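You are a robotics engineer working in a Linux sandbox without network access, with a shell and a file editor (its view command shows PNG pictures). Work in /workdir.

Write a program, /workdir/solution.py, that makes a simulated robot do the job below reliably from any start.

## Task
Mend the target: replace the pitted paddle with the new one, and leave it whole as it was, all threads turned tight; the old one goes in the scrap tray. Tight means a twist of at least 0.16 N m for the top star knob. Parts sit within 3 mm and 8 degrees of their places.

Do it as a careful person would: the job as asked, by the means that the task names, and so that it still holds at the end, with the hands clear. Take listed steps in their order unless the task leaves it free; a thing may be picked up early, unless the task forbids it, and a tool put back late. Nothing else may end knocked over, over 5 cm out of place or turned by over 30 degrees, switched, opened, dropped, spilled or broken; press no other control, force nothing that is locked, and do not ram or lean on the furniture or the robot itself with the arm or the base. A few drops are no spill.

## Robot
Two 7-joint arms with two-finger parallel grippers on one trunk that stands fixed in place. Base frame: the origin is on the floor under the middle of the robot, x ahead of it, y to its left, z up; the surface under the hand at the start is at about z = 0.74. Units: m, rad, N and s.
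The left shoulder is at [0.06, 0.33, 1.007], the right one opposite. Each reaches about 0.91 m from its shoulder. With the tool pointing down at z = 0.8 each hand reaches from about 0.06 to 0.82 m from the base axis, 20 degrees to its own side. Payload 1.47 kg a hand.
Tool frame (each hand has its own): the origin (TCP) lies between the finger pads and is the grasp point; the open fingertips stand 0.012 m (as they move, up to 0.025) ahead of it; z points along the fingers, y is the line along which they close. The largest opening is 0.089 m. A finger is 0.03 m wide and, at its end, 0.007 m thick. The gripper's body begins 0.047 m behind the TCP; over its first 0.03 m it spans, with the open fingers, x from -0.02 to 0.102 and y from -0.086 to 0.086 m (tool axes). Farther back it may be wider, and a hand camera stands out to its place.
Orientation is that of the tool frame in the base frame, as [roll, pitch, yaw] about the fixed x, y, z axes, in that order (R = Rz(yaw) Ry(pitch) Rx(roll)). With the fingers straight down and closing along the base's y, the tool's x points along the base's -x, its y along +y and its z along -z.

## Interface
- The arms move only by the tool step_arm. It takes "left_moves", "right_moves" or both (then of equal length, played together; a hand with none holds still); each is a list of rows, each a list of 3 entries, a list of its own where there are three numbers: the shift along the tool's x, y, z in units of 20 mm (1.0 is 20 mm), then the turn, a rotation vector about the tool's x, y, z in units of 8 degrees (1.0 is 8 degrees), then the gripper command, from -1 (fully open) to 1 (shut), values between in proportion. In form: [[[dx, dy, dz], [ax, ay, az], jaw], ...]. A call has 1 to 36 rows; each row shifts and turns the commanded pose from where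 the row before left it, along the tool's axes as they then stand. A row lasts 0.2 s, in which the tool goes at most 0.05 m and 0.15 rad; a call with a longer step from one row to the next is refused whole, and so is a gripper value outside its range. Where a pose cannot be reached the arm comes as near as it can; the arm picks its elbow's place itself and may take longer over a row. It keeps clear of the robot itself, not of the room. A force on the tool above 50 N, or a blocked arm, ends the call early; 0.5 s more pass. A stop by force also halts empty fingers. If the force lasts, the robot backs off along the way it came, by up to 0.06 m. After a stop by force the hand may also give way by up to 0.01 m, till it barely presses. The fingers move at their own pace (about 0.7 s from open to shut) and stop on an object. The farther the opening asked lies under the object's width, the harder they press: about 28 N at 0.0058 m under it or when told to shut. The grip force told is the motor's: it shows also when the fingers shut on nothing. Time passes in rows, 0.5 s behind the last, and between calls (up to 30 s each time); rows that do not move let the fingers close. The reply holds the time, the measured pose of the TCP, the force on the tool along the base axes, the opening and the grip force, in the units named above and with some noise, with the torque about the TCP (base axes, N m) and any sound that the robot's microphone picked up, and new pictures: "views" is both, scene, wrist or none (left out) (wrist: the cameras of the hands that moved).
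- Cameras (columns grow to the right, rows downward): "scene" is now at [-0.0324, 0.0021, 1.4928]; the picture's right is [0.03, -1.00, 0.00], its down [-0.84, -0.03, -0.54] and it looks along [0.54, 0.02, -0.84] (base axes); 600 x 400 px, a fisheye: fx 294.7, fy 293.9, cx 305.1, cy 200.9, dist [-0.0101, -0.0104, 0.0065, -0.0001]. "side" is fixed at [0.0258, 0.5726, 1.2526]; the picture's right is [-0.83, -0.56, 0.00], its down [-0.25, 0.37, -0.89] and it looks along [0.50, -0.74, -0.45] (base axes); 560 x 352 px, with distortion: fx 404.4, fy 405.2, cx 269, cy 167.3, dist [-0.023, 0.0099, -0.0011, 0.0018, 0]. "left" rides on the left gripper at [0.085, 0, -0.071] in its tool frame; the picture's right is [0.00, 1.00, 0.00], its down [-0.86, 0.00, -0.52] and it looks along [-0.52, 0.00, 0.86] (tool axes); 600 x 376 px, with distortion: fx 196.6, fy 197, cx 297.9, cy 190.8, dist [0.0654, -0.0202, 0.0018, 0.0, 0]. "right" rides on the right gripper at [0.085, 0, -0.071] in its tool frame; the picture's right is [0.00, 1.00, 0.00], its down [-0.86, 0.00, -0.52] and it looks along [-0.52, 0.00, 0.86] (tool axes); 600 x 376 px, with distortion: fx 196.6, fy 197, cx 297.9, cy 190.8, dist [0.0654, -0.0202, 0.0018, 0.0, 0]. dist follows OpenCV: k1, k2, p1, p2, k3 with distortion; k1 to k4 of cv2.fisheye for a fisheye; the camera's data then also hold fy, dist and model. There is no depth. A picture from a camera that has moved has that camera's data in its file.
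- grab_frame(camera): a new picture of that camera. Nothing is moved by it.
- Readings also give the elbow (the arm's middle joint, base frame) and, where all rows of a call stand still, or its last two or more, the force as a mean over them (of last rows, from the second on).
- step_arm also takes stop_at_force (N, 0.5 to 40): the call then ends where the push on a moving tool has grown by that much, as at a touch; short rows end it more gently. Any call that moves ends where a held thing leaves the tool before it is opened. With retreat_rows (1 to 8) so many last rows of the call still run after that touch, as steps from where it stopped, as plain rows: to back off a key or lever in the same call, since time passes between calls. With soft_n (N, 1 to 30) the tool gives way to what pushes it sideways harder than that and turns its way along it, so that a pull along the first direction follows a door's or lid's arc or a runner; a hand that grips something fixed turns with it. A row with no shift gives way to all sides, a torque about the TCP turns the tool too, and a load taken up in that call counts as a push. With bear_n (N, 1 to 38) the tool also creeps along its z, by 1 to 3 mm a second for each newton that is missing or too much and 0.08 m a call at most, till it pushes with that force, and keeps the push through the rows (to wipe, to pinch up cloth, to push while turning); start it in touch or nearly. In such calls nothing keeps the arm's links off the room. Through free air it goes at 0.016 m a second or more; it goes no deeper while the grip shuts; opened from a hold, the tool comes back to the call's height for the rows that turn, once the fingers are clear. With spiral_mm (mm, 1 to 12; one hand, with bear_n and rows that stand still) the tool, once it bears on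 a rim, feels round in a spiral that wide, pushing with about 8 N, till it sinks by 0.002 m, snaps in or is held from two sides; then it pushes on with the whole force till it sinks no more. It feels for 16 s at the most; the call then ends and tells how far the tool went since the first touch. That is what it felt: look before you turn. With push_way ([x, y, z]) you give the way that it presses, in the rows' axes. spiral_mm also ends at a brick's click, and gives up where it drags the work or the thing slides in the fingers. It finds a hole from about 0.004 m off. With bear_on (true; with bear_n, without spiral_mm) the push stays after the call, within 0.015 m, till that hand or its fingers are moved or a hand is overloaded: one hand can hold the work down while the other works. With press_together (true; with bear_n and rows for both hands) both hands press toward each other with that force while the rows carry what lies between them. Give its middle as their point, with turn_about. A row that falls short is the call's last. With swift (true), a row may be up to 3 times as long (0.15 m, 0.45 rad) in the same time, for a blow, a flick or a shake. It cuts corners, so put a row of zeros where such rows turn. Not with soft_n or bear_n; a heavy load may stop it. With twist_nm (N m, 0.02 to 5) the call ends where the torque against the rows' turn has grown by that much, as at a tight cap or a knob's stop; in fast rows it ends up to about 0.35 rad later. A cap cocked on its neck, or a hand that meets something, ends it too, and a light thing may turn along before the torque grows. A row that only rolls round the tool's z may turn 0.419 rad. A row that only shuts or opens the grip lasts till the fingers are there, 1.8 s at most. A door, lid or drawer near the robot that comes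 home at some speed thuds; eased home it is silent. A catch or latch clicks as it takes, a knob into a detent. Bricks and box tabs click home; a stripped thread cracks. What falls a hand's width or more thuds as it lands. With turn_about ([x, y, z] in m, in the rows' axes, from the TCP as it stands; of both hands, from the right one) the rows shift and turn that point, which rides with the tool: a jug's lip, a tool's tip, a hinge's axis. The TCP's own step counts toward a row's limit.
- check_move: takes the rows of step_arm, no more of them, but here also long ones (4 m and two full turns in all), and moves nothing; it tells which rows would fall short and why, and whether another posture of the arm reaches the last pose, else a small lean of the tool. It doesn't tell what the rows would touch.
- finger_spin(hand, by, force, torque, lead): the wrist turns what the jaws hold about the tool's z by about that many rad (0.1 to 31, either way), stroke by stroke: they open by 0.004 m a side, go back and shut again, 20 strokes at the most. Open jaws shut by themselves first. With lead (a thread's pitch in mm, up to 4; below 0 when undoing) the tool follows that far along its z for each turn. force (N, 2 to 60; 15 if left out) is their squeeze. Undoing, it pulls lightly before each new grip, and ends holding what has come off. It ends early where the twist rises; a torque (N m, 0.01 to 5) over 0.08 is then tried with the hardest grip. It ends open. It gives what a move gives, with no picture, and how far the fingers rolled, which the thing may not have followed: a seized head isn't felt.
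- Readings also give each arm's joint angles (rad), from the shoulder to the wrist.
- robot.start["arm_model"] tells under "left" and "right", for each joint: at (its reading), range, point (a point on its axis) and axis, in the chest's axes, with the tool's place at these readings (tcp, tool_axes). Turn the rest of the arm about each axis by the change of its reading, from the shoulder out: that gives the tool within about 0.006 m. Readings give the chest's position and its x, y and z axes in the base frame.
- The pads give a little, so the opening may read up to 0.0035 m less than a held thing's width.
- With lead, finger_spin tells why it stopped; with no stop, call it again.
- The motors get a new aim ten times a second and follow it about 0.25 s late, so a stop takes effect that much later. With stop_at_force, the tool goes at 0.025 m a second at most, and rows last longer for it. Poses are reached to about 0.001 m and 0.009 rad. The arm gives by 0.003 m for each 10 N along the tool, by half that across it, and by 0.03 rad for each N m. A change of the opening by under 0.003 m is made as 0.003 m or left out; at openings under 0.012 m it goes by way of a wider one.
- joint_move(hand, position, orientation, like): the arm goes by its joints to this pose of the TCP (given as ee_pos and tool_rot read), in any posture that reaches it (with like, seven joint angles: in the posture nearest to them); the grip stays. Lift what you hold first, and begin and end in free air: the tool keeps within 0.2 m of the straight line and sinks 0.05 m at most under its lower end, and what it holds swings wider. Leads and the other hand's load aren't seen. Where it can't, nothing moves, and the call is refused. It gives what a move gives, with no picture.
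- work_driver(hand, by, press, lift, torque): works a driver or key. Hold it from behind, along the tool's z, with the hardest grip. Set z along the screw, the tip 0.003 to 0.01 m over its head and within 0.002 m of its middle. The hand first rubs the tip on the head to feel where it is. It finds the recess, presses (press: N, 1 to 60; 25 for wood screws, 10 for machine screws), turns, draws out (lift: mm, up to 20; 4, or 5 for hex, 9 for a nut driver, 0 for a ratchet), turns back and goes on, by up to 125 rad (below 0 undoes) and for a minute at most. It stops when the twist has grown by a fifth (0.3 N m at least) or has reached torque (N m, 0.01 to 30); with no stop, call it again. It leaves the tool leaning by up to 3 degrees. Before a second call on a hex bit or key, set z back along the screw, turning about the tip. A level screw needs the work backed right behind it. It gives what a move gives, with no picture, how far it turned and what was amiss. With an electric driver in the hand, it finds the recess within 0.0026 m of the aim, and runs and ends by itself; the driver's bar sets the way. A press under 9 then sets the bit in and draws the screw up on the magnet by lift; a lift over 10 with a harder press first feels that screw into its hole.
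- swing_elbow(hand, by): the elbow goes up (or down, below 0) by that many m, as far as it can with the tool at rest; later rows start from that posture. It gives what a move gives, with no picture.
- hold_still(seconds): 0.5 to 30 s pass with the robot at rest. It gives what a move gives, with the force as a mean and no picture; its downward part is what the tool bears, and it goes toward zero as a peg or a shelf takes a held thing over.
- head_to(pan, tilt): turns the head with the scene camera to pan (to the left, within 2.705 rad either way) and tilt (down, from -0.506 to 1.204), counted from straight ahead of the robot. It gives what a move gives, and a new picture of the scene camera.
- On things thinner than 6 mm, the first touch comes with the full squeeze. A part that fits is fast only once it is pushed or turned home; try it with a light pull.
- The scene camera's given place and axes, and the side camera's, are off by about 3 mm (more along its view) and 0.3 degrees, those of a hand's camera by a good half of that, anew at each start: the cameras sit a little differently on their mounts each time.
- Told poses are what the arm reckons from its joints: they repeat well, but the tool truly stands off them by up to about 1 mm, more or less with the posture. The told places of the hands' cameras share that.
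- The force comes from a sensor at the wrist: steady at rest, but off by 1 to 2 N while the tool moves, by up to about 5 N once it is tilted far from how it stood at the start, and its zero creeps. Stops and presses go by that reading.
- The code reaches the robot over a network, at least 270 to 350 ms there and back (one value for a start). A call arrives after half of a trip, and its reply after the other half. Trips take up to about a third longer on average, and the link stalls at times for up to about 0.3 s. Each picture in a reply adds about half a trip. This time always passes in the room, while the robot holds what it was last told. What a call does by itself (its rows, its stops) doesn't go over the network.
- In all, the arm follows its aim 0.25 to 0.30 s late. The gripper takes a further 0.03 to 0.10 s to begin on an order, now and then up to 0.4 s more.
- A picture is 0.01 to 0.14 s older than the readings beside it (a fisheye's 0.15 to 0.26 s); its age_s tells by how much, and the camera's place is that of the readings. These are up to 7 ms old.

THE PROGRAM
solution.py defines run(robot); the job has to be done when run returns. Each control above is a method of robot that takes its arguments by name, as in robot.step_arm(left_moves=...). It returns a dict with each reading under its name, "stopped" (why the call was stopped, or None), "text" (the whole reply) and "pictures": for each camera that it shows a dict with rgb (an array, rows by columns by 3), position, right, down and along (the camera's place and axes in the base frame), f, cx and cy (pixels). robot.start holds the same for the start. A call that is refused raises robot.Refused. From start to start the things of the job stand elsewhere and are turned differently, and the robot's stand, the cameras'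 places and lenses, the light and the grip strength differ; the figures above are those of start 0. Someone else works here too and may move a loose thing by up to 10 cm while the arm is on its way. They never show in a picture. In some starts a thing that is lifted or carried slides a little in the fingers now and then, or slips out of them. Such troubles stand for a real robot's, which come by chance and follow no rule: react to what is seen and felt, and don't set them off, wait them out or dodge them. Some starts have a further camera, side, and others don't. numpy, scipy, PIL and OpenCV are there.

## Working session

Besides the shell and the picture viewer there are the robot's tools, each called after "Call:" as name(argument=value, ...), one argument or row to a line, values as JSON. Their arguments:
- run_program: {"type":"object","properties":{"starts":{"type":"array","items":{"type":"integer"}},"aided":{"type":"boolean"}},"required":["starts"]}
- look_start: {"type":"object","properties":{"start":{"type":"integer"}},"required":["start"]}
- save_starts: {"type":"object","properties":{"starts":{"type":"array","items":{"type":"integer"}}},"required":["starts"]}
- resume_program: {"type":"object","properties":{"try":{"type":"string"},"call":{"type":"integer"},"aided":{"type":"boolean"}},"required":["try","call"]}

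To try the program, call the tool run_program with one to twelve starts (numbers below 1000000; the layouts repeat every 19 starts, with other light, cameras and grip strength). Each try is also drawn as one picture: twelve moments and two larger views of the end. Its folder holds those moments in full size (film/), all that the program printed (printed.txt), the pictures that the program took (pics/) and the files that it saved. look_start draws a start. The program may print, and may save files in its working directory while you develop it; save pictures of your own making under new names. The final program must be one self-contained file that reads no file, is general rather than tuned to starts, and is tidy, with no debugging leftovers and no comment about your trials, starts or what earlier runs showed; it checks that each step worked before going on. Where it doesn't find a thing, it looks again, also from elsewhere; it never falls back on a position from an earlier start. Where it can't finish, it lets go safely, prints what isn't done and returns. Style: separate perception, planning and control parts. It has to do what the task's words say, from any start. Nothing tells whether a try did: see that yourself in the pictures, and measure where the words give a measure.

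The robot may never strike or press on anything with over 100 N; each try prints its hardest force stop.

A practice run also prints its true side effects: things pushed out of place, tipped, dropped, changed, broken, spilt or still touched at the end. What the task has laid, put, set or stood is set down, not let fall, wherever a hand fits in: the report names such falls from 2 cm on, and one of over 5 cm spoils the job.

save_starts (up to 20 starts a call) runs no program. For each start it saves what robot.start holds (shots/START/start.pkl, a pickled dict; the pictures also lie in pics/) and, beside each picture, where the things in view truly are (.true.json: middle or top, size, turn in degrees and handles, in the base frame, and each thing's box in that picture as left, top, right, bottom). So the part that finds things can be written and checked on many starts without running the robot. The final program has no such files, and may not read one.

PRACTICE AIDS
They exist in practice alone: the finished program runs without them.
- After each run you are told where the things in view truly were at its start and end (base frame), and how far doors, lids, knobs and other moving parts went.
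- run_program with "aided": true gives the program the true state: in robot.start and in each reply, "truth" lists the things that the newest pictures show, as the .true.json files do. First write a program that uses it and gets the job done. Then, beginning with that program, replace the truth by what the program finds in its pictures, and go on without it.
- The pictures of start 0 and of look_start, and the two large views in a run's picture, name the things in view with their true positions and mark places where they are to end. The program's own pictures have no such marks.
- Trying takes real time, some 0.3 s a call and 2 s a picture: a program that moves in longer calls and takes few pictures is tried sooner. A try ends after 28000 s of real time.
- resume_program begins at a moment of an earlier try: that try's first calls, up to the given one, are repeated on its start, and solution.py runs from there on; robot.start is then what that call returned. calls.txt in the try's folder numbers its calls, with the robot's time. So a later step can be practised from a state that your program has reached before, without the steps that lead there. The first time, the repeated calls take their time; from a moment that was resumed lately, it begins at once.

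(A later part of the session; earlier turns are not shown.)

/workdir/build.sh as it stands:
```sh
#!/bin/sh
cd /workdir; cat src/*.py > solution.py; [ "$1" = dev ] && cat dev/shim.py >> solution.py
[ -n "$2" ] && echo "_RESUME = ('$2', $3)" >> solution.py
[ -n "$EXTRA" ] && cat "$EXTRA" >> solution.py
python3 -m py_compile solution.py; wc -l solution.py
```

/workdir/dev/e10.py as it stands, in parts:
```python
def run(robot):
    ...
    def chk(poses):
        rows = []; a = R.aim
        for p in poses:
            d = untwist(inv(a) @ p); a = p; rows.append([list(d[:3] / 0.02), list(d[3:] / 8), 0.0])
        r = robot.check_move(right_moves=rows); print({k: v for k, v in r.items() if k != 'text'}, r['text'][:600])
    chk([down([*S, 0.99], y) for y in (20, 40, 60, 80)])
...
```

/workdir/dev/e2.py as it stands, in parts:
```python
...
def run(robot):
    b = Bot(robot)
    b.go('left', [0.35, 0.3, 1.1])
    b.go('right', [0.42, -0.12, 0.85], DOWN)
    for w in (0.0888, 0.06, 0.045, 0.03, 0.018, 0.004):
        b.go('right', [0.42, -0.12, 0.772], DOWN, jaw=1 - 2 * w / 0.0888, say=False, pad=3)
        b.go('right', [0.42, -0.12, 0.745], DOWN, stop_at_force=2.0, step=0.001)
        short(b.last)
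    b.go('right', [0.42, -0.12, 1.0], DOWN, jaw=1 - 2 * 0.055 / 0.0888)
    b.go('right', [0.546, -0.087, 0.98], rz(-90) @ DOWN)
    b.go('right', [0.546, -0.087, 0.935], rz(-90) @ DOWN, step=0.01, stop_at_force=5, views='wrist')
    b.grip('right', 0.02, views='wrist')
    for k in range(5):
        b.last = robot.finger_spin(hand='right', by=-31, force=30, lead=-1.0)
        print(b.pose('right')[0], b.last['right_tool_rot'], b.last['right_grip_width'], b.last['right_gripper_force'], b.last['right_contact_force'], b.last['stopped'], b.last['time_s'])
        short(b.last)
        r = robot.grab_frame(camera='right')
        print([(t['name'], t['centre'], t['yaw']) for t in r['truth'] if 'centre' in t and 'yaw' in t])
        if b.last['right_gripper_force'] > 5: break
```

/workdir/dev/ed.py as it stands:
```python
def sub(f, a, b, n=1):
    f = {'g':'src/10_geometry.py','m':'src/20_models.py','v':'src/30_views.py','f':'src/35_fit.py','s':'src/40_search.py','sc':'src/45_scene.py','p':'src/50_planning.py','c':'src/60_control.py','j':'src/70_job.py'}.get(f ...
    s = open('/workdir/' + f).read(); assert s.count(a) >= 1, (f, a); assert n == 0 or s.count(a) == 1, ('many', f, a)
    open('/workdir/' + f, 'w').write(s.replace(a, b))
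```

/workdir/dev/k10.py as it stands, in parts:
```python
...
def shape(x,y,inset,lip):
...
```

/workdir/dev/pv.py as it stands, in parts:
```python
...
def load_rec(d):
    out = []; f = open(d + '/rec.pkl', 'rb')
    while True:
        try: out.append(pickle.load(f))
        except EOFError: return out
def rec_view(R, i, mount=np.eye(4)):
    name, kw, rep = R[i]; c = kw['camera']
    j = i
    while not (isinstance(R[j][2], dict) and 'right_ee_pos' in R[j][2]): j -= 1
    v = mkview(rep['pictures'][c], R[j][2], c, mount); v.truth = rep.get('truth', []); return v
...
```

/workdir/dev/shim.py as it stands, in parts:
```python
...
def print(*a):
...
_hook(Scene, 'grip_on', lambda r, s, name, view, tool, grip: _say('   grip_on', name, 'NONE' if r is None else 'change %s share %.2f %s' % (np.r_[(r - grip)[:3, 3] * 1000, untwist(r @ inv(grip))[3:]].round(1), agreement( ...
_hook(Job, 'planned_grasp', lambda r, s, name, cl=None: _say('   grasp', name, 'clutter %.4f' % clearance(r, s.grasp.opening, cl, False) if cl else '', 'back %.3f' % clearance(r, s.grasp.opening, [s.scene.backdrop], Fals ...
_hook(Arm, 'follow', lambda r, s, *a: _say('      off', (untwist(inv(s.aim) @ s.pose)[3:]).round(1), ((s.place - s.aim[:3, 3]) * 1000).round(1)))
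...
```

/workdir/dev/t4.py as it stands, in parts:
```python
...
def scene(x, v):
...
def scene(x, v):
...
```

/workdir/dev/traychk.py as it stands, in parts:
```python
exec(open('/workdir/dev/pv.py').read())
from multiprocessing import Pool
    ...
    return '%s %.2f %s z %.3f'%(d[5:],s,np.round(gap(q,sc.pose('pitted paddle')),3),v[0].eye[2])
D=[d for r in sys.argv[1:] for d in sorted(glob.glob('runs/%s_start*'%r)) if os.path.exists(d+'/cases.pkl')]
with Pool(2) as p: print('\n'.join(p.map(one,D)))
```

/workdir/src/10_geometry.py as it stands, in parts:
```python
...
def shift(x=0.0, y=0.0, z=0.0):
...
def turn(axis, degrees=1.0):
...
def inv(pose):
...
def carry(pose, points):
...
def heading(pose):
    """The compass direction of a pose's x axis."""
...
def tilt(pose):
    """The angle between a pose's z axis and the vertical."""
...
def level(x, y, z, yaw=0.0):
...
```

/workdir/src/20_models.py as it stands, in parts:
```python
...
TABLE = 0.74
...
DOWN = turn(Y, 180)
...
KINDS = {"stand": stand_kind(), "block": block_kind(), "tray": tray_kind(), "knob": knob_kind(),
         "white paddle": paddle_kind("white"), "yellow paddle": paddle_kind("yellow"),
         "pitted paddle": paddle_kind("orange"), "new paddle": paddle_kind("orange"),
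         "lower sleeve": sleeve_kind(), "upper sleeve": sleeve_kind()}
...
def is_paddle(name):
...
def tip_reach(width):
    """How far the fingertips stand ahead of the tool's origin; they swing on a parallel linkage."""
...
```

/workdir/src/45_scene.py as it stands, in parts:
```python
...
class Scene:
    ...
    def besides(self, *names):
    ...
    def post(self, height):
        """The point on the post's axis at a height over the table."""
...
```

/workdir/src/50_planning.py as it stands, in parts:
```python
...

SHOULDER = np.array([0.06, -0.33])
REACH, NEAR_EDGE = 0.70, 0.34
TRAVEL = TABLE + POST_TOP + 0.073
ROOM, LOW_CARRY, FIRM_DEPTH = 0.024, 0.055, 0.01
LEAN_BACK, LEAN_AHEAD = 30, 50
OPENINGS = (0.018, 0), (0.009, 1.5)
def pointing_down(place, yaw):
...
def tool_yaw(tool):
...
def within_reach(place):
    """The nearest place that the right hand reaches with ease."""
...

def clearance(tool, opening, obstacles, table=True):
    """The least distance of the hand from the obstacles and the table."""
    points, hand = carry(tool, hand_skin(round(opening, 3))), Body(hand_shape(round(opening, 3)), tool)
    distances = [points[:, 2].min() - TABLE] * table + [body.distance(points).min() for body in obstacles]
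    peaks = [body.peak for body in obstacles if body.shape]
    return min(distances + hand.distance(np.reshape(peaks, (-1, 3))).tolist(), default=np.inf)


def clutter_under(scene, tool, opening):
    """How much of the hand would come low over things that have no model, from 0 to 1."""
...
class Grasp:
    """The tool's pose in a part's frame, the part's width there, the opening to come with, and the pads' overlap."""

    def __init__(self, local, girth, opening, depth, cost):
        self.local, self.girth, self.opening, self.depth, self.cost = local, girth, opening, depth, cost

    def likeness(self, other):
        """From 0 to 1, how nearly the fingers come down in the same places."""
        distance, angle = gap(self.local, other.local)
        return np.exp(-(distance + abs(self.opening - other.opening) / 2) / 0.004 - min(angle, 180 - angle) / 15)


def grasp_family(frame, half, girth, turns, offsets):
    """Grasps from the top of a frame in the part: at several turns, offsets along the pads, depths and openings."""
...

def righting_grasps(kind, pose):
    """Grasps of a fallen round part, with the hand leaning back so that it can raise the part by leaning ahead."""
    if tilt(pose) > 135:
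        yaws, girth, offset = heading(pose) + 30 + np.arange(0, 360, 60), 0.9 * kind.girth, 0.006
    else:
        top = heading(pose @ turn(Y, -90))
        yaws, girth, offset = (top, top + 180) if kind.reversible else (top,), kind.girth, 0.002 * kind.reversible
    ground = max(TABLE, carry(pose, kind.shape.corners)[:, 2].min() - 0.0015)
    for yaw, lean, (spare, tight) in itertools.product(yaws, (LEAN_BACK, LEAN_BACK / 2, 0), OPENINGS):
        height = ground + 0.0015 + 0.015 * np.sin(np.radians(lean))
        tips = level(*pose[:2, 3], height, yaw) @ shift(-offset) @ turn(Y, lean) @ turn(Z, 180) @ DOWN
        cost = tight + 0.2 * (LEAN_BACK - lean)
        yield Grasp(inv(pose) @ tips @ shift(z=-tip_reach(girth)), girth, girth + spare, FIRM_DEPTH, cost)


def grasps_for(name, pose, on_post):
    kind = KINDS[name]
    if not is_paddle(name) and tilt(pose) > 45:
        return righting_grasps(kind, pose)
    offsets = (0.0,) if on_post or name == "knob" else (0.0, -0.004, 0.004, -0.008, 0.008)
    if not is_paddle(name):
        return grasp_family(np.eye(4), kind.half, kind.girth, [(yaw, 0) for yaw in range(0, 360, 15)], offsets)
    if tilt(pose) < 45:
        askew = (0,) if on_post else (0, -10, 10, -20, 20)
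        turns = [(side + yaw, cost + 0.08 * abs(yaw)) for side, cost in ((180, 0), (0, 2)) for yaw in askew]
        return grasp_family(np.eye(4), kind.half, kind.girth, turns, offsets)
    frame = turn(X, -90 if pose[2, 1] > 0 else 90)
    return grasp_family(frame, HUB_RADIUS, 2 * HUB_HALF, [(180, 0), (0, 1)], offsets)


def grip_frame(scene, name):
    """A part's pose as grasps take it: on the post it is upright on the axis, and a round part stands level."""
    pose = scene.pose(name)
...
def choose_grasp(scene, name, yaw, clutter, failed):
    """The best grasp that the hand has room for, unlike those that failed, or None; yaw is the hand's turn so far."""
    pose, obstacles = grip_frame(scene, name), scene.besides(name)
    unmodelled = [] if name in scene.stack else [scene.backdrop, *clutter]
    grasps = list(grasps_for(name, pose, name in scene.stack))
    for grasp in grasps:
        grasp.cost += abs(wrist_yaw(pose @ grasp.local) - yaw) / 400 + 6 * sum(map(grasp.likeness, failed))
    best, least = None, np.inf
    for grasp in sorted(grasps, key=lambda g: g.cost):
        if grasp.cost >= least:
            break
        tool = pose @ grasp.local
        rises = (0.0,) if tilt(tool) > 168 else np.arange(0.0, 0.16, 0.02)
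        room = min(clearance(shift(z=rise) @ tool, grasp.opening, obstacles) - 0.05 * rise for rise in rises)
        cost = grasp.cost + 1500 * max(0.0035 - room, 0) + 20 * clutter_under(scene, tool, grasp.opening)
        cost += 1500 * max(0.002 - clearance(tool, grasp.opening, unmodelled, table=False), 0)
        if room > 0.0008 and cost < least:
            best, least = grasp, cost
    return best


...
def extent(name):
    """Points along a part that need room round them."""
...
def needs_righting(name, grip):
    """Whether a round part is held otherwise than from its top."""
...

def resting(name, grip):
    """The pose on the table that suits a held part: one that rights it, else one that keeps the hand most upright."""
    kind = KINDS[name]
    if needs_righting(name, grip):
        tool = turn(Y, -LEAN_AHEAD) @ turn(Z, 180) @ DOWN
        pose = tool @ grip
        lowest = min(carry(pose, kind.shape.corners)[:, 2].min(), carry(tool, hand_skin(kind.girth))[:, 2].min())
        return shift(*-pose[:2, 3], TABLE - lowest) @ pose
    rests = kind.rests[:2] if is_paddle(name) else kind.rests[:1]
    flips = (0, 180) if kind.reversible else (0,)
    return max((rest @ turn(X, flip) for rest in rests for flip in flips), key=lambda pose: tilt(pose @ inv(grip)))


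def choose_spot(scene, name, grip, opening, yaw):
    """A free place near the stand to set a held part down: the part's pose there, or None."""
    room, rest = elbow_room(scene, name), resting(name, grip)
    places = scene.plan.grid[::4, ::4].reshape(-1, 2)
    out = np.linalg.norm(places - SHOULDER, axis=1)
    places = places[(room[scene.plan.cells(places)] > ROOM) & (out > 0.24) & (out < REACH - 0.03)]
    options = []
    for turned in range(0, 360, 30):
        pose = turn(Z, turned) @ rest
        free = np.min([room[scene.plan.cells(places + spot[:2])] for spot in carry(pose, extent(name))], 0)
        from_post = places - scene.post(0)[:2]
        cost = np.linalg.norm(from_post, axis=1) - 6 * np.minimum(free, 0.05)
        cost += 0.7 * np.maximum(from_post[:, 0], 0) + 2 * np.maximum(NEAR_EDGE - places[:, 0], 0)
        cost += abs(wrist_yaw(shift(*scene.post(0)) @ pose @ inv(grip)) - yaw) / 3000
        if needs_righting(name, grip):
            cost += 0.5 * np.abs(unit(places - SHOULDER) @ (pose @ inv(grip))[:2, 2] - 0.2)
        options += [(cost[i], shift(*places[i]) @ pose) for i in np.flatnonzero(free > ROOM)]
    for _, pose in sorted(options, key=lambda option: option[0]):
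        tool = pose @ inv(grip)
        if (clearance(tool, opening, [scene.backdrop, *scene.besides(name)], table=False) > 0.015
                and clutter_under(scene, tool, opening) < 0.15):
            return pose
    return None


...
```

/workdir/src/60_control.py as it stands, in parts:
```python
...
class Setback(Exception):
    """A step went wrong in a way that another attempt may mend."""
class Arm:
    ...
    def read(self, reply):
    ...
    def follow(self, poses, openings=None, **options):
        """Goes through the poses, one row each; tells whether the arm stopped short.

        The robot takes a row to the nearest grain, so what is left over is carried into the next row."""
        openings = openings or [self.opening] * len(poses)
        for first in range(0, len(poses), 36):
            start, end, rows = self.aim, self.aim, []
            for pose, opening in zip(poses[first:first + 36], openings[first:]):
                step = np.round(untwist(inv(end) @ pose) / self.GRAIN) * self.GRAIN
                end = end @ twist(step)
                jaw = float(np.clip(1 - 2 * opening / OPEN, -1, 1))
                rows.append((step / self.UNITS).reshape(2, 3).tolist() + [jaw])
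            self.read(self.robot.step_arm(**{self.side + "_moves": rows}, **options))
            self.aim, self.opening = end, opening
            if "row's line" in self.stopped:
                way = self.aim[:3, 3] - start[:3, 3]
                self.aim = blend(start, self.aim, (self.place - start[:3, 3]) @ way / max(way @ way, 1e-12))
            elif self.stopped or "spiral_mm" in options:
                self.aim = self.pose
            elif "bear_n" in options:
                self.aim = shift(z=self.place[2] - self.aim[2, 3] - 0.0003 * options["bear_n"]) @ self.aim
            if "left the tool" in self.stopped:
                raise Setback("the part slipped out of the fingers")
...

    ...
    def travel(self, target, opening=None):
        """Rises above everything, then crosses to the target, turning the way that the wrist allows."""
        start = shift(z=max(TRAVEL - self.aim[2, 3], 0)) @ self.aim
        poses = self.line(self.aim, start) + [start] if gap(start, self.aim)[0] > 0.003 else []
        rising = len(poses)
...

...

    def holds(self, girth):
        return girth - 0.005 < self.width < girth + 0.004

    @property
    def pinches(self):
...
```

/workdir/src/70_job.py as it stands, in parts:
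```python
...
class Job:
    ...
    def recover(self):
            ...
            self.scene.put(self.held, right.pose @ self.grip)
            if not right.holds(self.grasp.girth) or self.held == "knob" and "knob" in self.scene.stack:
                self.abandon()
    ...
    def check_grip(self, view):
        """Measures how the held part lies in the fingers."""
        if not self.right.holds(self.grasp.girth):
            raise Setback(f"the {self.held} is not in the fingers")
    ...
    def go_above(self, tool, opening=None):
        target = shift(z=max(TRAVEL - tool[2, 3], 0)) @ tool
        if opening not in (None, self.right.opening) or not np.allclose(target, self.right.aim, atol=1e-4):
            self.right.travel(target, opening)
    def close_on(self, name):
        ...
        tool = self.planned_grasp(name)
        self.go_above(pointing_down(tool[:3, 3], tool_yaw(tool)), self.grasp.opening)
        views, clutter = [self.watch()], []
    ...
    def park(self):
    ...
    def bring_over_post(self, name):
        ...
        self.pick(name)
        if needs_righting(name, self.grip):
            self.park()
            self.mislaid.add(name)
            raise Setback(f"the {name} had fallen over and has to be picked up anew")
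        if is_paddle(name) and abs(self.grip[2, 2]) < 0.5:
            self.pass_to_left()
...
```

```bash
cd /workdir; cat > dev/span.py <<'EOF'
exec(open('/workdir/dev/pv.py').read())
from multiprocessing import Pool
def span(T):
    h=carry(inv(T),(0.06,-0.33,1.007))+(0,0,0.247)
    return np.hypot(np.hypot(*h[:2])-0.076,h[2])
def one(d):
    out=[]
    for i,r in enumerate(load_rec(d)):
        if r[0]=='step_arm' and isinstance(r[2],dict) and 'right_moves' in r[1]:
            p=r[2]; T=shift(*p['right_ee_pos']); T[:3,:3]=Rotation.from_euler('xyz',p['right_tool_rot']).as_matrix()
            m=[l for l in p['text'].split('\n') if 'out of reach' in l]
            out.append((round(span(T),3),d[5:],i,np.round(T[:3,3],3).tolist(),round(180-tilt(T)),p['right_joint angles'][3],p['right_joint angles'][1],m[0][62:110] if m else ''))
    return out
D=[d for r in sys.argv[1:] for d in sorted(glob.glob('runs/%s_start*'%r)) if os.path.exists(d+'/rec.pkl')]
with Pool(2) as p: O=sorted(sum(p.map(one,D),[]))
ok=[o for o in O if not o[-1]]; bad=[o for o in O if o[-1]]
for o in [o for o in ok if o[1]!='027_start58'][:12]+[o for o in ok if o[1]=='027_start58'][:6]+ok[-6:]: print(*o)
print(); 
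for o in bad[:6]+bad[-8:]: print(*o)
EOF
python3 dev/span.py 018 019 023 024 026 027
```

```text
0.121 026_start1 157 [0.245, -0.194, 0.774] 9 3.079 -1.038 
0.121 026_start1 158 [0.245, -0.194, 0.774] 9 3.079 -1.04 
0.122 018_start20 124 [0.243, -0.194, 0.772] 9 3.145 -0.466 
0.122 018_start20 125 [0.243, -0.194, 0.772] 9 3.145 -0.464 
0.123 018_start20 123 [0.237, -0.194, 0.812] 9 3.156 -0.817 
0.123 018_start20 126 [0.243, -0.194, 0.793] 9 3.149 -0.649 
0.123 026_start1 159 [0.244, -0.194, 0.794] 9 3.086 -1.105 
0.124 026_start1 156 [0.239, -0.194, 0.814] 9 3.091 -1.189 
0.127 018_start20 121 [0.234, -0.195, 0.831] 9 3.159 -0.939 
0.129 026_start1 154 [0.235, -0.195, 0.833] 9 3.082 -1.278 
0.148 023_start44 239 [0.341, -0.3, 0.823] 30 3.098 -0.742 
0.15 023_start44 241 [0.347, -0.293, 0.805] 30 3.093 -0.627 
0.097 027_start58 140 [0.207, -0.23, 0.82] 8 3.164 -2.014 
0.097 027_start58 156 [0.194, -0.225, 0.834] 10 3.163 -2.023 
0.097 027_start58 158 [0.194, -0.225, 0.834] 10 3.163 -2.023 
0.097 027_start58 160 [0.194, -0.225, 0.834] 10 3.163 -2.023 
0.097 027_start58 170 [0.197, -0.224, 0.832] 10 3.161 -2.021 
0.098 027_start58 146 [0.195, -0.224, 0.834] 9 3.159 -2.018 
0.629 026_start1 260 [0.6, -0.058, 1.1] 0 0.841 -0.867 
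0.629 026_start1 308 [0.601, -0.059, 1.1] 0 0.836 -0.925 
0.629 026_start1 404 [0.601, -0.06, 1.099] 0 0.84 -0.888 
0.631 023_start46 243 [0.607, -0.128, 0.986] 30 0.874 0.862 
0.635 023_start50 150 [0.603, 0.016, 0.983] 30 0.808 0.85 
0.635 023_start50 151 [0.603, 0.016, 0.983] 30 0.805 0.852 

0.097 027_start58 139 [0.206, -0.229, 0.82] 8 3.163 -2.012  1 (row 1: joint 2, 4 at its end (1 is at the sh
0.097 027_start58 155 [0.193, -0.225, 0.836] 10 3.164 -2.018  6 (row 6: joint 2, 4 at its end (1 is at the sh
0.097 027_start58 159 [0.194, -0.225, 0.834] 10 3.163 -2.023  1 (row 1: joint 2, 4 at its end (1 is at the sh
0.097 027_start58 166 [0.194, -0.224, 0.836] 10 3.163 -2.025  6 (row 6: joint 2, 4 at its end (1 is at the sh
0.097 027_start58 167 [0.194, -0.224, 0.834] 10 3.159 -2.023  1 (row 1: joint 2, 4 at its end (1 is at the sh
0.097 027_start58 169 [0.197, -0.224, 0.832] 10 3.161 -2.019  1 (row 1: joint 2, 4 at its end (1 is at the sh
0.603 023_start46 230 [0.614, -0.104, 0.848] 25 1.066 -1.367  6 (row 6: joint 1 at its end (1 is at the shoul
0.604 023_start46 233 [0.615, -0.107, 0.868] 25 1.058 -1.333  3 (row 3: joint 1 at its end (1 is at the shoul
0.605 023_start46 232 [0.614, -0.105, 0.858] 25 1.058 -1.349  3 (row 3: joint 1 at its end (1 is at the shoul
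0.649 023_start50 152 [0.602, 0.013, 0.984] 29 0.374 1.084  2 (row 2: the arm is stretched; short by 0.002 
0.649 023_start50 153 [0.601, 0.013, 0.994] 28 0.428 1.045  3 (row 3: the arm is stretched; short by 0.006 
0.649 023_start55 147 [0.518, 0.116, 0.983] 13 0.386 1.049  22 (row 22: the arm is stretched; short by 0.00
0.649 023_start55 148 [0.517, 0.116, 0.984] 13 0.358 1.063  1 (row 1: the arm is stretched; short by 0.001 
0.649 023_start55 149 [0.516, 0.115, 0.988] 13 0.398 1.035  2 (row 2: the arm is stretched; short by 0.005 
```

```bash
cd /workdir; cat > /tmp/e.py <<'EOF'
exec(open('/workdir/dev/ed.py').read())
sub('p','''SHOULDER = np.array([0.06, -0.33])
''','''SHOULDER, SHOULDER_HEIGHT = np.array([0.06, -0.33]), 1.007
WRIST_BACK, WRIST_ASIDE, ARM_SPAN = 0.247, 0.076, (0.112, 0.642)
''')
sub('p','''def clearance(tool''','''def overhead(tool):
    """The pose straight above this one at which the hand clears everything."""
    return shift(z=max(TRAVEL - tool[2, 3], 0)) @ tool


def reaches(tool):
    """Whether the right arm can come down to a pose, judged by how far its wrist would be from its shoulder."""
    drawn_back = tool @ shift(z=-0.06)
    for pose in (tool, drawn_back, overhead(tool), overhead(drawn_back)):
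        x, y, z = carry(inv(pose), (*SHOULDER, SHOULDER_HEIGHT))
        if not ARM_SPAN[0] < np.hypot(np.hypot(x, y) - WRIST_ASIDE, z + WRIST_BACK) < ARM_SPAN[1]:
            return False
    return True


def clearance(tool''')
sub('p','''    """The tool's pose in a part's frame, the part's width there, the opening to come with, and the pads' overlap."""

    def __init__(self, local, girth, opening, depth, cost):
        self.local, self.girth, self.opening, self.depth, self.cost = local, girth, opening, depth, cost
''','''    """The tool's pose in a part's frame, the part's width there, the opening to come with, and the pads' overlap.

    A makeshift grasp will do to carry the part, but not to put it on the post."""

    def __init__(self, local, girth, opening, depth, cost, makeshift=False):
        self.local, self.girth, self.opening, self.depth, self.cost = local, girth, opening, depth, cost
        self.makeshift = makeshift

    def fits(self, width):
        """Whether fingers that have shut to this width have the part between them."""
        return (0.55 * self.girth if self.makeshift else self.girth - 0.005) < width < self.girth + 0.004
''')
sub('p','''def righting_grasps(kind, pose):
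''','''def lowest_tips(kind, pose, lean):
    """The height for the fingertips that just clears what a part lies on, with the hand leaning by so much."""
    ground = max(TABLE, carry(pose, kind.shape.corners)[:, 2].min() - 0.0015)
    return ground + 0.0015 + 0.015 * np.sin(np.radians(abs(lean)))


def righting_grasps(kind, pose):
''')
sub('p','''    ground = max(TABLE, carry(pose, kind.shape.corners)[:, 2].min() - 0.0015)
    for yaw, lean, (spare, tight) in itertools.product(yaws, (LEAN_BACK, LEAN_BACK / 2, 0), OPENINGS):
        height = ground + 0.0015 + 0.015 * np.sin(np.radians(lean))
        tips = level(*pose[:2, 3], height, yaw) @ shift(-offset) @ turn(Y, lean) @ turn(Z, 180) @ DOWN
        cost = tight + 0.2 * (LEAN_BACK - lean)
        yield Grasp(inv(pose) @ tips @ shift(z=-tip_reach(girth)), girth, girth + spare, FIRM_DEPTH, cost)
''','''    for yaw, lean, (spare, tight) in itertools.product(yaws, (LEAN_BACK, LEAN_BACK / 2, 0), OPENINGS):
        spot = level(*pose[:2, 3], lowest_tips(kind, pose, lean), yaw)
        tips = spot @ shift(-offset) @ turn(Y, lean) @ turn(Z, 180) @ DOWN
        cost = tight + 0.2 * (LEAN_BACK - lean)
        yield Grasp(inv(pose) @ tips @ shift(z=-tip_reach(girth)), girth, girth + spare, FIRM_DEPTH, cost)


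def makeshift_grasps(name, pose):
    """Grasps that bring a part out of a tight or far place: anywhere along it, off its middle, or leaning."""
    kind = KINDS[name]
    skin = carry(pose, np.vstack([prism.skin(0.002) for prism in kind.shape.prisms]))
    turns, offsets = range(0, 360, 180 if is_paddle(name) else 15), (0, -0.006, 0.006, -0.011, 0.011)
    for point, yaw, offset, lean in itertools.product(extent(name), turns, offsets, (0, -LEAN_BACK, LEAN_BACK)):
        spot = level(*carry(pose, point)[:2], lowest_tips(kind, pose, lean), heading(pose) + yaw)
        tips = spot @ shift(offset) @ turn(Y, lean) @ DOWN
        x, y, z = carry(inv(tips), skin).T
        between = y[(np.abs(x) < 0.014) & (z < -0.002)]
        if len(between) > 20:
            girth = np.ptp(between)
            local = inv(pose) @ tips @ shift(0, between.min() + girth / 2, -tip_reach(girth))
            cost = 20 * point[0] + 300 * abs(offset) + 0.05 * abs(lean) + 150 * girth * (not is_paddle(name))
            for spare, tight in OPENINGS:
                yield Grasp(local, girth, girth + spare, FIRM_DEPTH, cost + tight, makeshift=True)
''')
sub('p','''    pose, obstacles = grip_frame(scene, name), scene.besides(name)
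    unmodelled = [] if name in scene.stack else [scene.backdrop, *clutter]
    grasps = list(grasps_for(name, pose, name in scene.stack))
    for grasp in grasps:
''','''    pose = grip_frame(scene, name)
    if name in scene.stack:
        return cheapest(scene, name, list(grasps_for(name, pose, True)), yaw, [], failed)
    for family in (grasps_for(name, pose, False), makeshift_grasps(name, pose)):
        grasps = [grasp for grasp in family if reaches(pose @ grasp.local)]
        best = cheapest(scene, name, grasps, yaw, [scene.backdrop, *clutter], failed)
        if best:
            return best
    return None


def cheapest(scene, name, grasps, yaw, unmodelled, failed):
    pose, obstacles = grip_frame(scene, name), scene.besides(name)
    for grasp in grasps:
''')
sub('p','''        tool = turn(Y, -LEAN_AHEAD) @ turn(Z, 180) @ DOWN
        pose = tool @ grip
''','''        plumb, leaning = (turn(Y, -lean) @ turn(Z, 180) @ DOWN for lean in (0, LEAN_AHEAD))
        tool = leaning if uprightness(kind, leaning @ grip) > uprightness(kind, plumb @ grip) + 0.2 else plumb
        pose = tool @ grip
''')
sub('p','''def resting(name, grip):
''','''def uprightness(kind, pose):
    return abs(pose[2, 2]) if kind.reversible else pose[2, 2]


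def resting(name, grip):
''')
sub('p','''        if (clearance(tool, opening, [scene.backdrop, *scene.besides(name)], table=False) > 0.015
                and clutter_under(scene, tool, opening) < 0.15):
''','''        if (reaches(tool) and clearance(tool, opening, [scene.backdrop, *scene.besides(name)], table=False) > 0.015
                and clutter_under(scene, tool, opening) < 0.15):
''')
sub('c','''    def holds(self, girth):
        return girth - 0.005 < self.width < girth + 0.004

''','')
sub('c','''        start = shift(z=max(TRAVEL - self.aim[2, 3], 0)) @ self.aim
''','''        start = overhead(self.aim)
''')
sub('j','''        target = shift(z=max(TRAVEL - tool[2, 3], 0)) @ tool
''','''        target = overhead(tool)
''')
sub('j','self.go_above(pointing_down(tool[:3, 3], tool_yaw(tool)), self.grasp.opening)','self.go_above(pointing_down(within_reach(tool[:3, 3]), tool_yaw(tool)), self.grasp.opening)')
sub('j','''        if needs_righting(name, self.grip):
            self.park()
            self.mislaid.add(name)
            raise Setback(f"the {name} had fallen over and has to be picked up anew")
''','''        if self.grasp.makeshift or needs_righting(name, self.grip):
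            self.park()
            self.mislaid.add(name)
            raise Setback(f"the {name} lay awkwardly and has to be picked up anew")
''')
import re
p='/workdir/src/70_job.py'; s=open(p).read()
s=s.replace('self.right.holds(self.grasp.girth)','self.grasp.fits(self.right.width)').replace('right.holds(self.grasp.girth)','self.grasp.fits(right.width)')
open(p,'w').write(s)
EOF
python3 /tmp/e.py; grep -n "holds\|fits" src/*.py; cat dev/pv.py; cat dev/extra_drop.py
```

```text
src/45_scene.py:123:        """Takes the pose that fits the views best, if it fits well."""
src/50_planning.py:84:    def fits(self, width):
src/70_job.py:73:            if not self.grasp.fits(right.width) or self.held == "knob" and "knob" in self.scene.stack:
src/70_job.py:163:        if not self.grasp.fits(self.right.width):
src/70_job.py:234:        return self.grasp.fits(right.width)
src/70_job.py:256:        if not self.grasp.fits(right.width):
src/70_job.py:380:        """The left hand lowers what it holds onto a free place, and lets go."""
src/70_job.py:405:        """Fetches a part and holds it over the post, upright; returns the pose in which it will sit."""
src/70_job.py:482:        if not self.grasp.fits(right.width):
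import pickle, glob, json, sys, os, time
from PIL import Image
for f in sorted(glob.glob('/workdir/src/*.py')):
    exec(compile(open(f).read(), f, 'exec'), globals())
np.set_printoptions(precision=3, suppress=True, linewidth=200)
def tool_of(st, h):
    T = np.eye(4); T[:3, :3] = Rotation.from_euler('xyz', st[h + '_tool_rot']).as_matrix(); T[:3, 3] = st[h + '_ee_pos']; return T
def mkview(pic, st, c, mount=np.eye(4)):
    v = View(pic, mount, Body(hand_shape(st[c + '_grip_width']), tool_of(st, c)))
    v.cam = c; return v
def old_log(d):
    out = []
    for e in pickle.load(open(d + '/log.pkl', 'rb')):
        v = mkview(e['pictures'][e['cam']], e['state'], e['cam']); v.tag = e['tag']; v.truth = e.get('truth', []); out.append(v)
    return out
def start_views(n):
    s = pickle.load(open(f'/workdir/shots/{n}/start.pkl', 'rb'))
    return {c: mkview(p, s, c) for c, p in s['pictures'].items()}
def draw(view, bodies, crop=None, sc=4, pad=12, others=(), size=None):
    E = [Edges(view, b, [o for o in bodies if o is not b] + list(others), 2) for b in bodies]
    px = np.vstack([e.pixels for e in E])
    if crop is None:
        c = view.project(np.vstack([carry(b.pose, b.shape.corners) for b in bodies])); c = c[c[:, 0] > -999]
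        crop = np.r_[np.clip(c.min(0) - pad, 0, [590, 366]), np.maximum(c.max(0) + pad, 10)].astype(int) if len(c) else (0, 0, 600, 376)
    x0, y0, x1, y1 = crop
    if size: sc = size / max(min(x1, 600) - x0, min(y1, 400) - y0)
    im = cv2.resize(np.clip(view.rgb[y0:y1, x0:x1], 0, 255).astype(np.uint8), None, fx=sc, fy=sc, interpolation=cv2.INTER_CUBIC)
    for q in px:
        c = ((q - (x0, y0) + 0.5) * sc - 0.5)
        cv2.circle(im, (int(round(c[0])), int(round(c[1]))), 1 if sc > 2.5 else 0, (0, 255, 0), -1)
    return im
def label(im, text):
    im = np.ascontiguousarray(im); cv2.putText(im, text, (2, 12), cv2.FONT_HERSHEY_SIMPLEX, 0.42, (255, 255, 0), 1); return im
def sheet(ims, cols, name='/workdir/pics/m.png'):
    w = max(i.shape[1] for i in ims); h = max(i.shape[0] for i in ims)
    W = np.zeros((h * ((len(ims) + cols - 1) // cols), w * min(cols, len(ims)), 3), np.uint8)
    for k, i in enumerate(ims): W[(k // cols) * h:(k // cols) * h + i.shape[0], (k % cols) * w:(k % cols) * w + i.shape[1]] = i
    Image.fromarray(W).save(name); print(W.shape)
def truth_bodies(T):
    out = {}
    for t in T:
        if 'centre' not in t or 'yaw' not in t: continue
        n, c, yaw = t['name'], np.array(t['centre']), t['yaw']
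        if n == 'target stand': out['stand'] = Body(STAND, level(c[0], c[1], TABLE, yaw))
        elif n == 'wooden peg block': out['block'] = Body(BLOCK, level(c[0], c[1], TABLE, yaw))
        elif n == 'scrap tray': out['tray'] = Body(TRAY, level(c[0], c[1], TABLE, yaw))
        elif n == 'top star knob': out['knob'] = Body(KNOB, level(*c, yaw))
        elif n == 'brass sleeve': out['lower' if abs(c[2] - 0.813) < 0.003 else 'sleeve'] = Body(SLEEVE, level(*c, yaw))
        elif n.endswith('paddle'):
            k = n.split()[0]; flat = t['tilt'] > 45
            if c[2] > 0.78: pitch = t['tilt']
            else: pitch = (-7 if t['tilt'] > 5.5 else 4) if not flat else (5.7 if c[2] < 0.75 else -7)
            out[k] = Body({'white': WHITE_PADDLE, 'yellow': YELLOW_PADDLE}.get(k, ORANGE_PADDLE), level(*c, yaw) @ turn(Y, pitch) @ shift(-0.0405) @ turn(X, 90 if flat else 0))
    return out
def err(a, b, period=360):
    return np.r_[(a[:3, 3] - b[:3, 3]) * 1000, (heading(a) - heading(b) + period / 2) % period - period / 2].round(1)
def load_rec(d):
    out = []; f = open(d + '/rec.pkl', 'rb')
    while True:
        try: out.append(pickle.load(f))
        except EOFError: return out
def rec_view(R, i, mount=np.eye(4)):
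    name, kw, rep = R[i]; c = kw['camera']
    j = i
    while not (isinstance(R[j][2], dict) and 'right_ee_pos' in R[j][2]): j -= 1
    v = mkview(rep['pictures'][c], R[j][2], c, mount); v.truth = rep.get('truth', []); return v
def ortho(view, c, half, z, res=0.0003):
    xs = np.arange(c[0] + half, c[0] - half, -res); ys = np.arange(c[1] + half, c[1] - half, -res)
    G = np.dstack([*np.meshgrid(xs, ys, indexing='ij'), np.full((len(xs), len(ys)), z)])
    im = np.clip(sample(view.rgb, view.project(G)), 0, 255).astype(np.uint8)
    return np.ascontiguousarray(im), lambda p: (int((c[1] + half - p[1]) / res), int((c[0] + half - p[0]) / res))
import re
def mount_of(d):
    m = re.search(r'calibrate True \[([^\]]*)\]', open(d + '/trace.txt').read())
    return twist(np.array(m.group(1).split(), float) / [1e3, 1e3, 1e3, 1, 1, 1]) if m else None
def load_cases(d):
    out = []; f = open(d + '/cases.pkl', 'rb')
    while True:
        try: out.append(pickle.load(f))
        except EOFError: return out
def open_case(R, case, cache={}):
    meth, args, (things, stack, mount), r = case
    sc = Scene(); sc.things = {n: Body(KINDS[n].shape, p) for n, p in things.items()}; sc.stack = list(stack); sc.mount = mount
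    def dec(x):
        if isinstance(x, tuple) and x[0] == 'view':
            v = rec_view(R, x[1]); v.pose = x[2]; v.n = x[1]; return v
        return [dec(y) for y in x] if isinstance(x, list) else x
    return sc, [dec(a) for a in args], r
def raw(view, crop, size):
    x0, y0, x1, y1 = crop; sc = size / max(x1 - x0, y1 - y0)
    return cv2.resize(np.clip(view.rgb[y0:y1, x0:x1], 0, 255).astype(np.uint8), None, fx=sc, fy=sc, interpolation=cv2.INTER_CUBIC)
def crop_of(v, b, pad=12):
    c = v.project(carry(b.pose, b.shape.corners)); c = c[c[:, 0] > -999]
    return np.r_[np.clip(c.min(0) - pad, 0, [590, 366]), np.clip(c.max(0) + pad, 10, [600, 376])].astype(int)
def _drop(job, name, height, lean=0):
    job.pick(name)
    pose = choose_spot(job.scene, name, job.grip, job.grasp.opening, job.right.yaw)
    tool = shift(z=height) @ pose @ turn(Y, lean) @ inv(job.grip)
    job.go_above(tool); job.right.move(tool); job.let_go(); job.right.follow([job.right.aim] * 5); job.go_above(job.right.aim); job.view()
    _say('DROP', name, height, [(t['centre'], t['yaw'], t['tilt']) for t in _STATE['truth'] if t['name'] == _NAMES[name] and t['centre'][2] < 0.79], pose[:3, 3])
    job.mislaid.add(name)
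_steps = Job.steps
def _st(self):
    s = _steps(self); k = int(abs(self.robot.start['right_ee_pos'][0]) * 1e4) % 3
    return s[:1] + [('drop knob', lambda: _drop(self, 'knob', (0.03, 0.06, 0.1)[k], 8)), s[2], ('drop sleeve', lambda: _drop(self, 'upper sleeve', (0.06, 0.1, 0.03)[k], 15))] + s[4:]
Job.steps = _st
```

```bash
cd /workdir; cat > /tmp/e.py <<'EOF'
exec(open('/workdir/dev/ed.py').read())
sub('p','''    for family in (grasps_for(name, pose, False), makeshift_grasps(name, pose)):
''','''    families = grasps_for(name, pose, False), makeshift_grasps(name, pose)
    for family in families if len(failed) < 3 else reversed(families):
''')
EOF
python3 /tmp/e.py; sed -i "s/'cost %.1f open %.3f' % (s.grasp.cost, s.grasp.opening)/'cost %.1f open %.3f%s' % (s.grasp.cost, s.grasp.opening, ' MAKESHIFT lean %.0f' % (180 - tilt(r)) if s.grasp.makeshift else '')/" dev/shim.py; ./build.sh dev 027_start68 222; sed -n '215,224p' runs/027_start68/calls.txt | cut -c1-100
```

```text
2008 solution.py
215 489.5 s step_arm
216 489.8 s grab_frame
217 492.4 s step_arm
218 492.7 s grab_frame
219 501.8 s step_arm
220 502.1 s grab_frame
221 504.0 s step_arm
222 504.3 s grab_frame
223 518.1 s step_arm
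224 518.5 s grab_frame
```

Call:
resume_program(
  try="runs/027_start68",
  call=222,
  aided=true,
)

```text
start 68: the program ran to its end; ended at 844 s after 100 calls; force stops 0; side effects: none; picture: runs/028_start68/film.png
truly, at the start (base frame, m): target stand middle [0.622, -0.082, 0.826], turned -98.0 degrees; white paddle middle [0.616, -0.122, 0.789], turned -98.0 degrees; brass sleeve middle [0.622, -0.082, 0.813], turned -97.0 degrees; new paddle middle [0.479, -0.294, 0.765], turned -166.0 degrees; brass sleeve middle [0.622, -0.081, 0.861], turned -97.0 degrees; yellow paddle middle [0.616, -0.122, 0.884], turned -98.0 degrees; top star knob middle [0.622, -0.082, 0.914], turned -98.0 degrees; pitted paddle middle [0.627, -0.042, 0.836], turned 83.0 degrees; scrap tray top [0.535, 0.14, 0.744], turned -90.0 degrees; patch pack middle [0.445, -0.43, 0.749], turned -86.0 degrees; scrap tray middle [0.535, 0.14, 0.755], turned -90.0 degrees; wooden peg block middle [0.615, -0.288, 0.765], turned -103.0 degrees; mop box middle [0.545, -0.43, 0.748], turned -86.0 degrees
truly, at the end (base frame, m): target stand middle [0.622, -0.082, 0.826], turned -98.0 degrees; white paddle middle [0.617, -0.121, 0.789], turned -97.0 degrees; brass sleeve middle [0.622, -0.081, 0.813], turned -97.0 degrees; new paddle middle [0.626, -0.041, 0.836], turned 83.0 degrees; brass sleeve middle [0.622, -0.081, 0.861], turned 10.0 degrees; yellow paddle middle [0.618, -0.122, 0.884], turned -96.0 degrees; top star knob middle [0.622, -0.082, 0.914], turned 107.0 degrees; pitted paddle middle [0.536, 0.143, 0.763], turned 44.0 degrees; scrap tray top [0.536, 0.142, 0.744], turned -91.0 degrees; patch pack middle [0.445, -0.43, 0.749], turned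 -86.0 degrees; mop box middle [0.545, -0.43, 0.748], turned -86.0 degrees; mailer left inner wall middle [0.48, -0.558, 0.741], turned to 0.0 degrees (shut 90.0, open 0.0)
truly, parts that move: mailer left inner wall turns from 90 (shut) to 0 (open) degrees: 0 at the start, 0 to 0 on the way, 0 at the end; mailer left wall top turns from 90 (shut) to 0 (open) degrees: 0 at the start, 0 to 0 on the way, 0 at the end; mailer left back ear turns from 90 (shut) to 0 (open) degrees: 0 at the start, 0 to 0 on the way, 0 at the end; mailer left outer wall turns from 90 (shut) to 0 (open) degrees: -0 at the start, -0 to -0 on the way, -0 at the end
390 Trying to put back the yellow paddle: the part slipped out of the fingers
492 Trying to screw the knob on tight: the knob is not where it was
```

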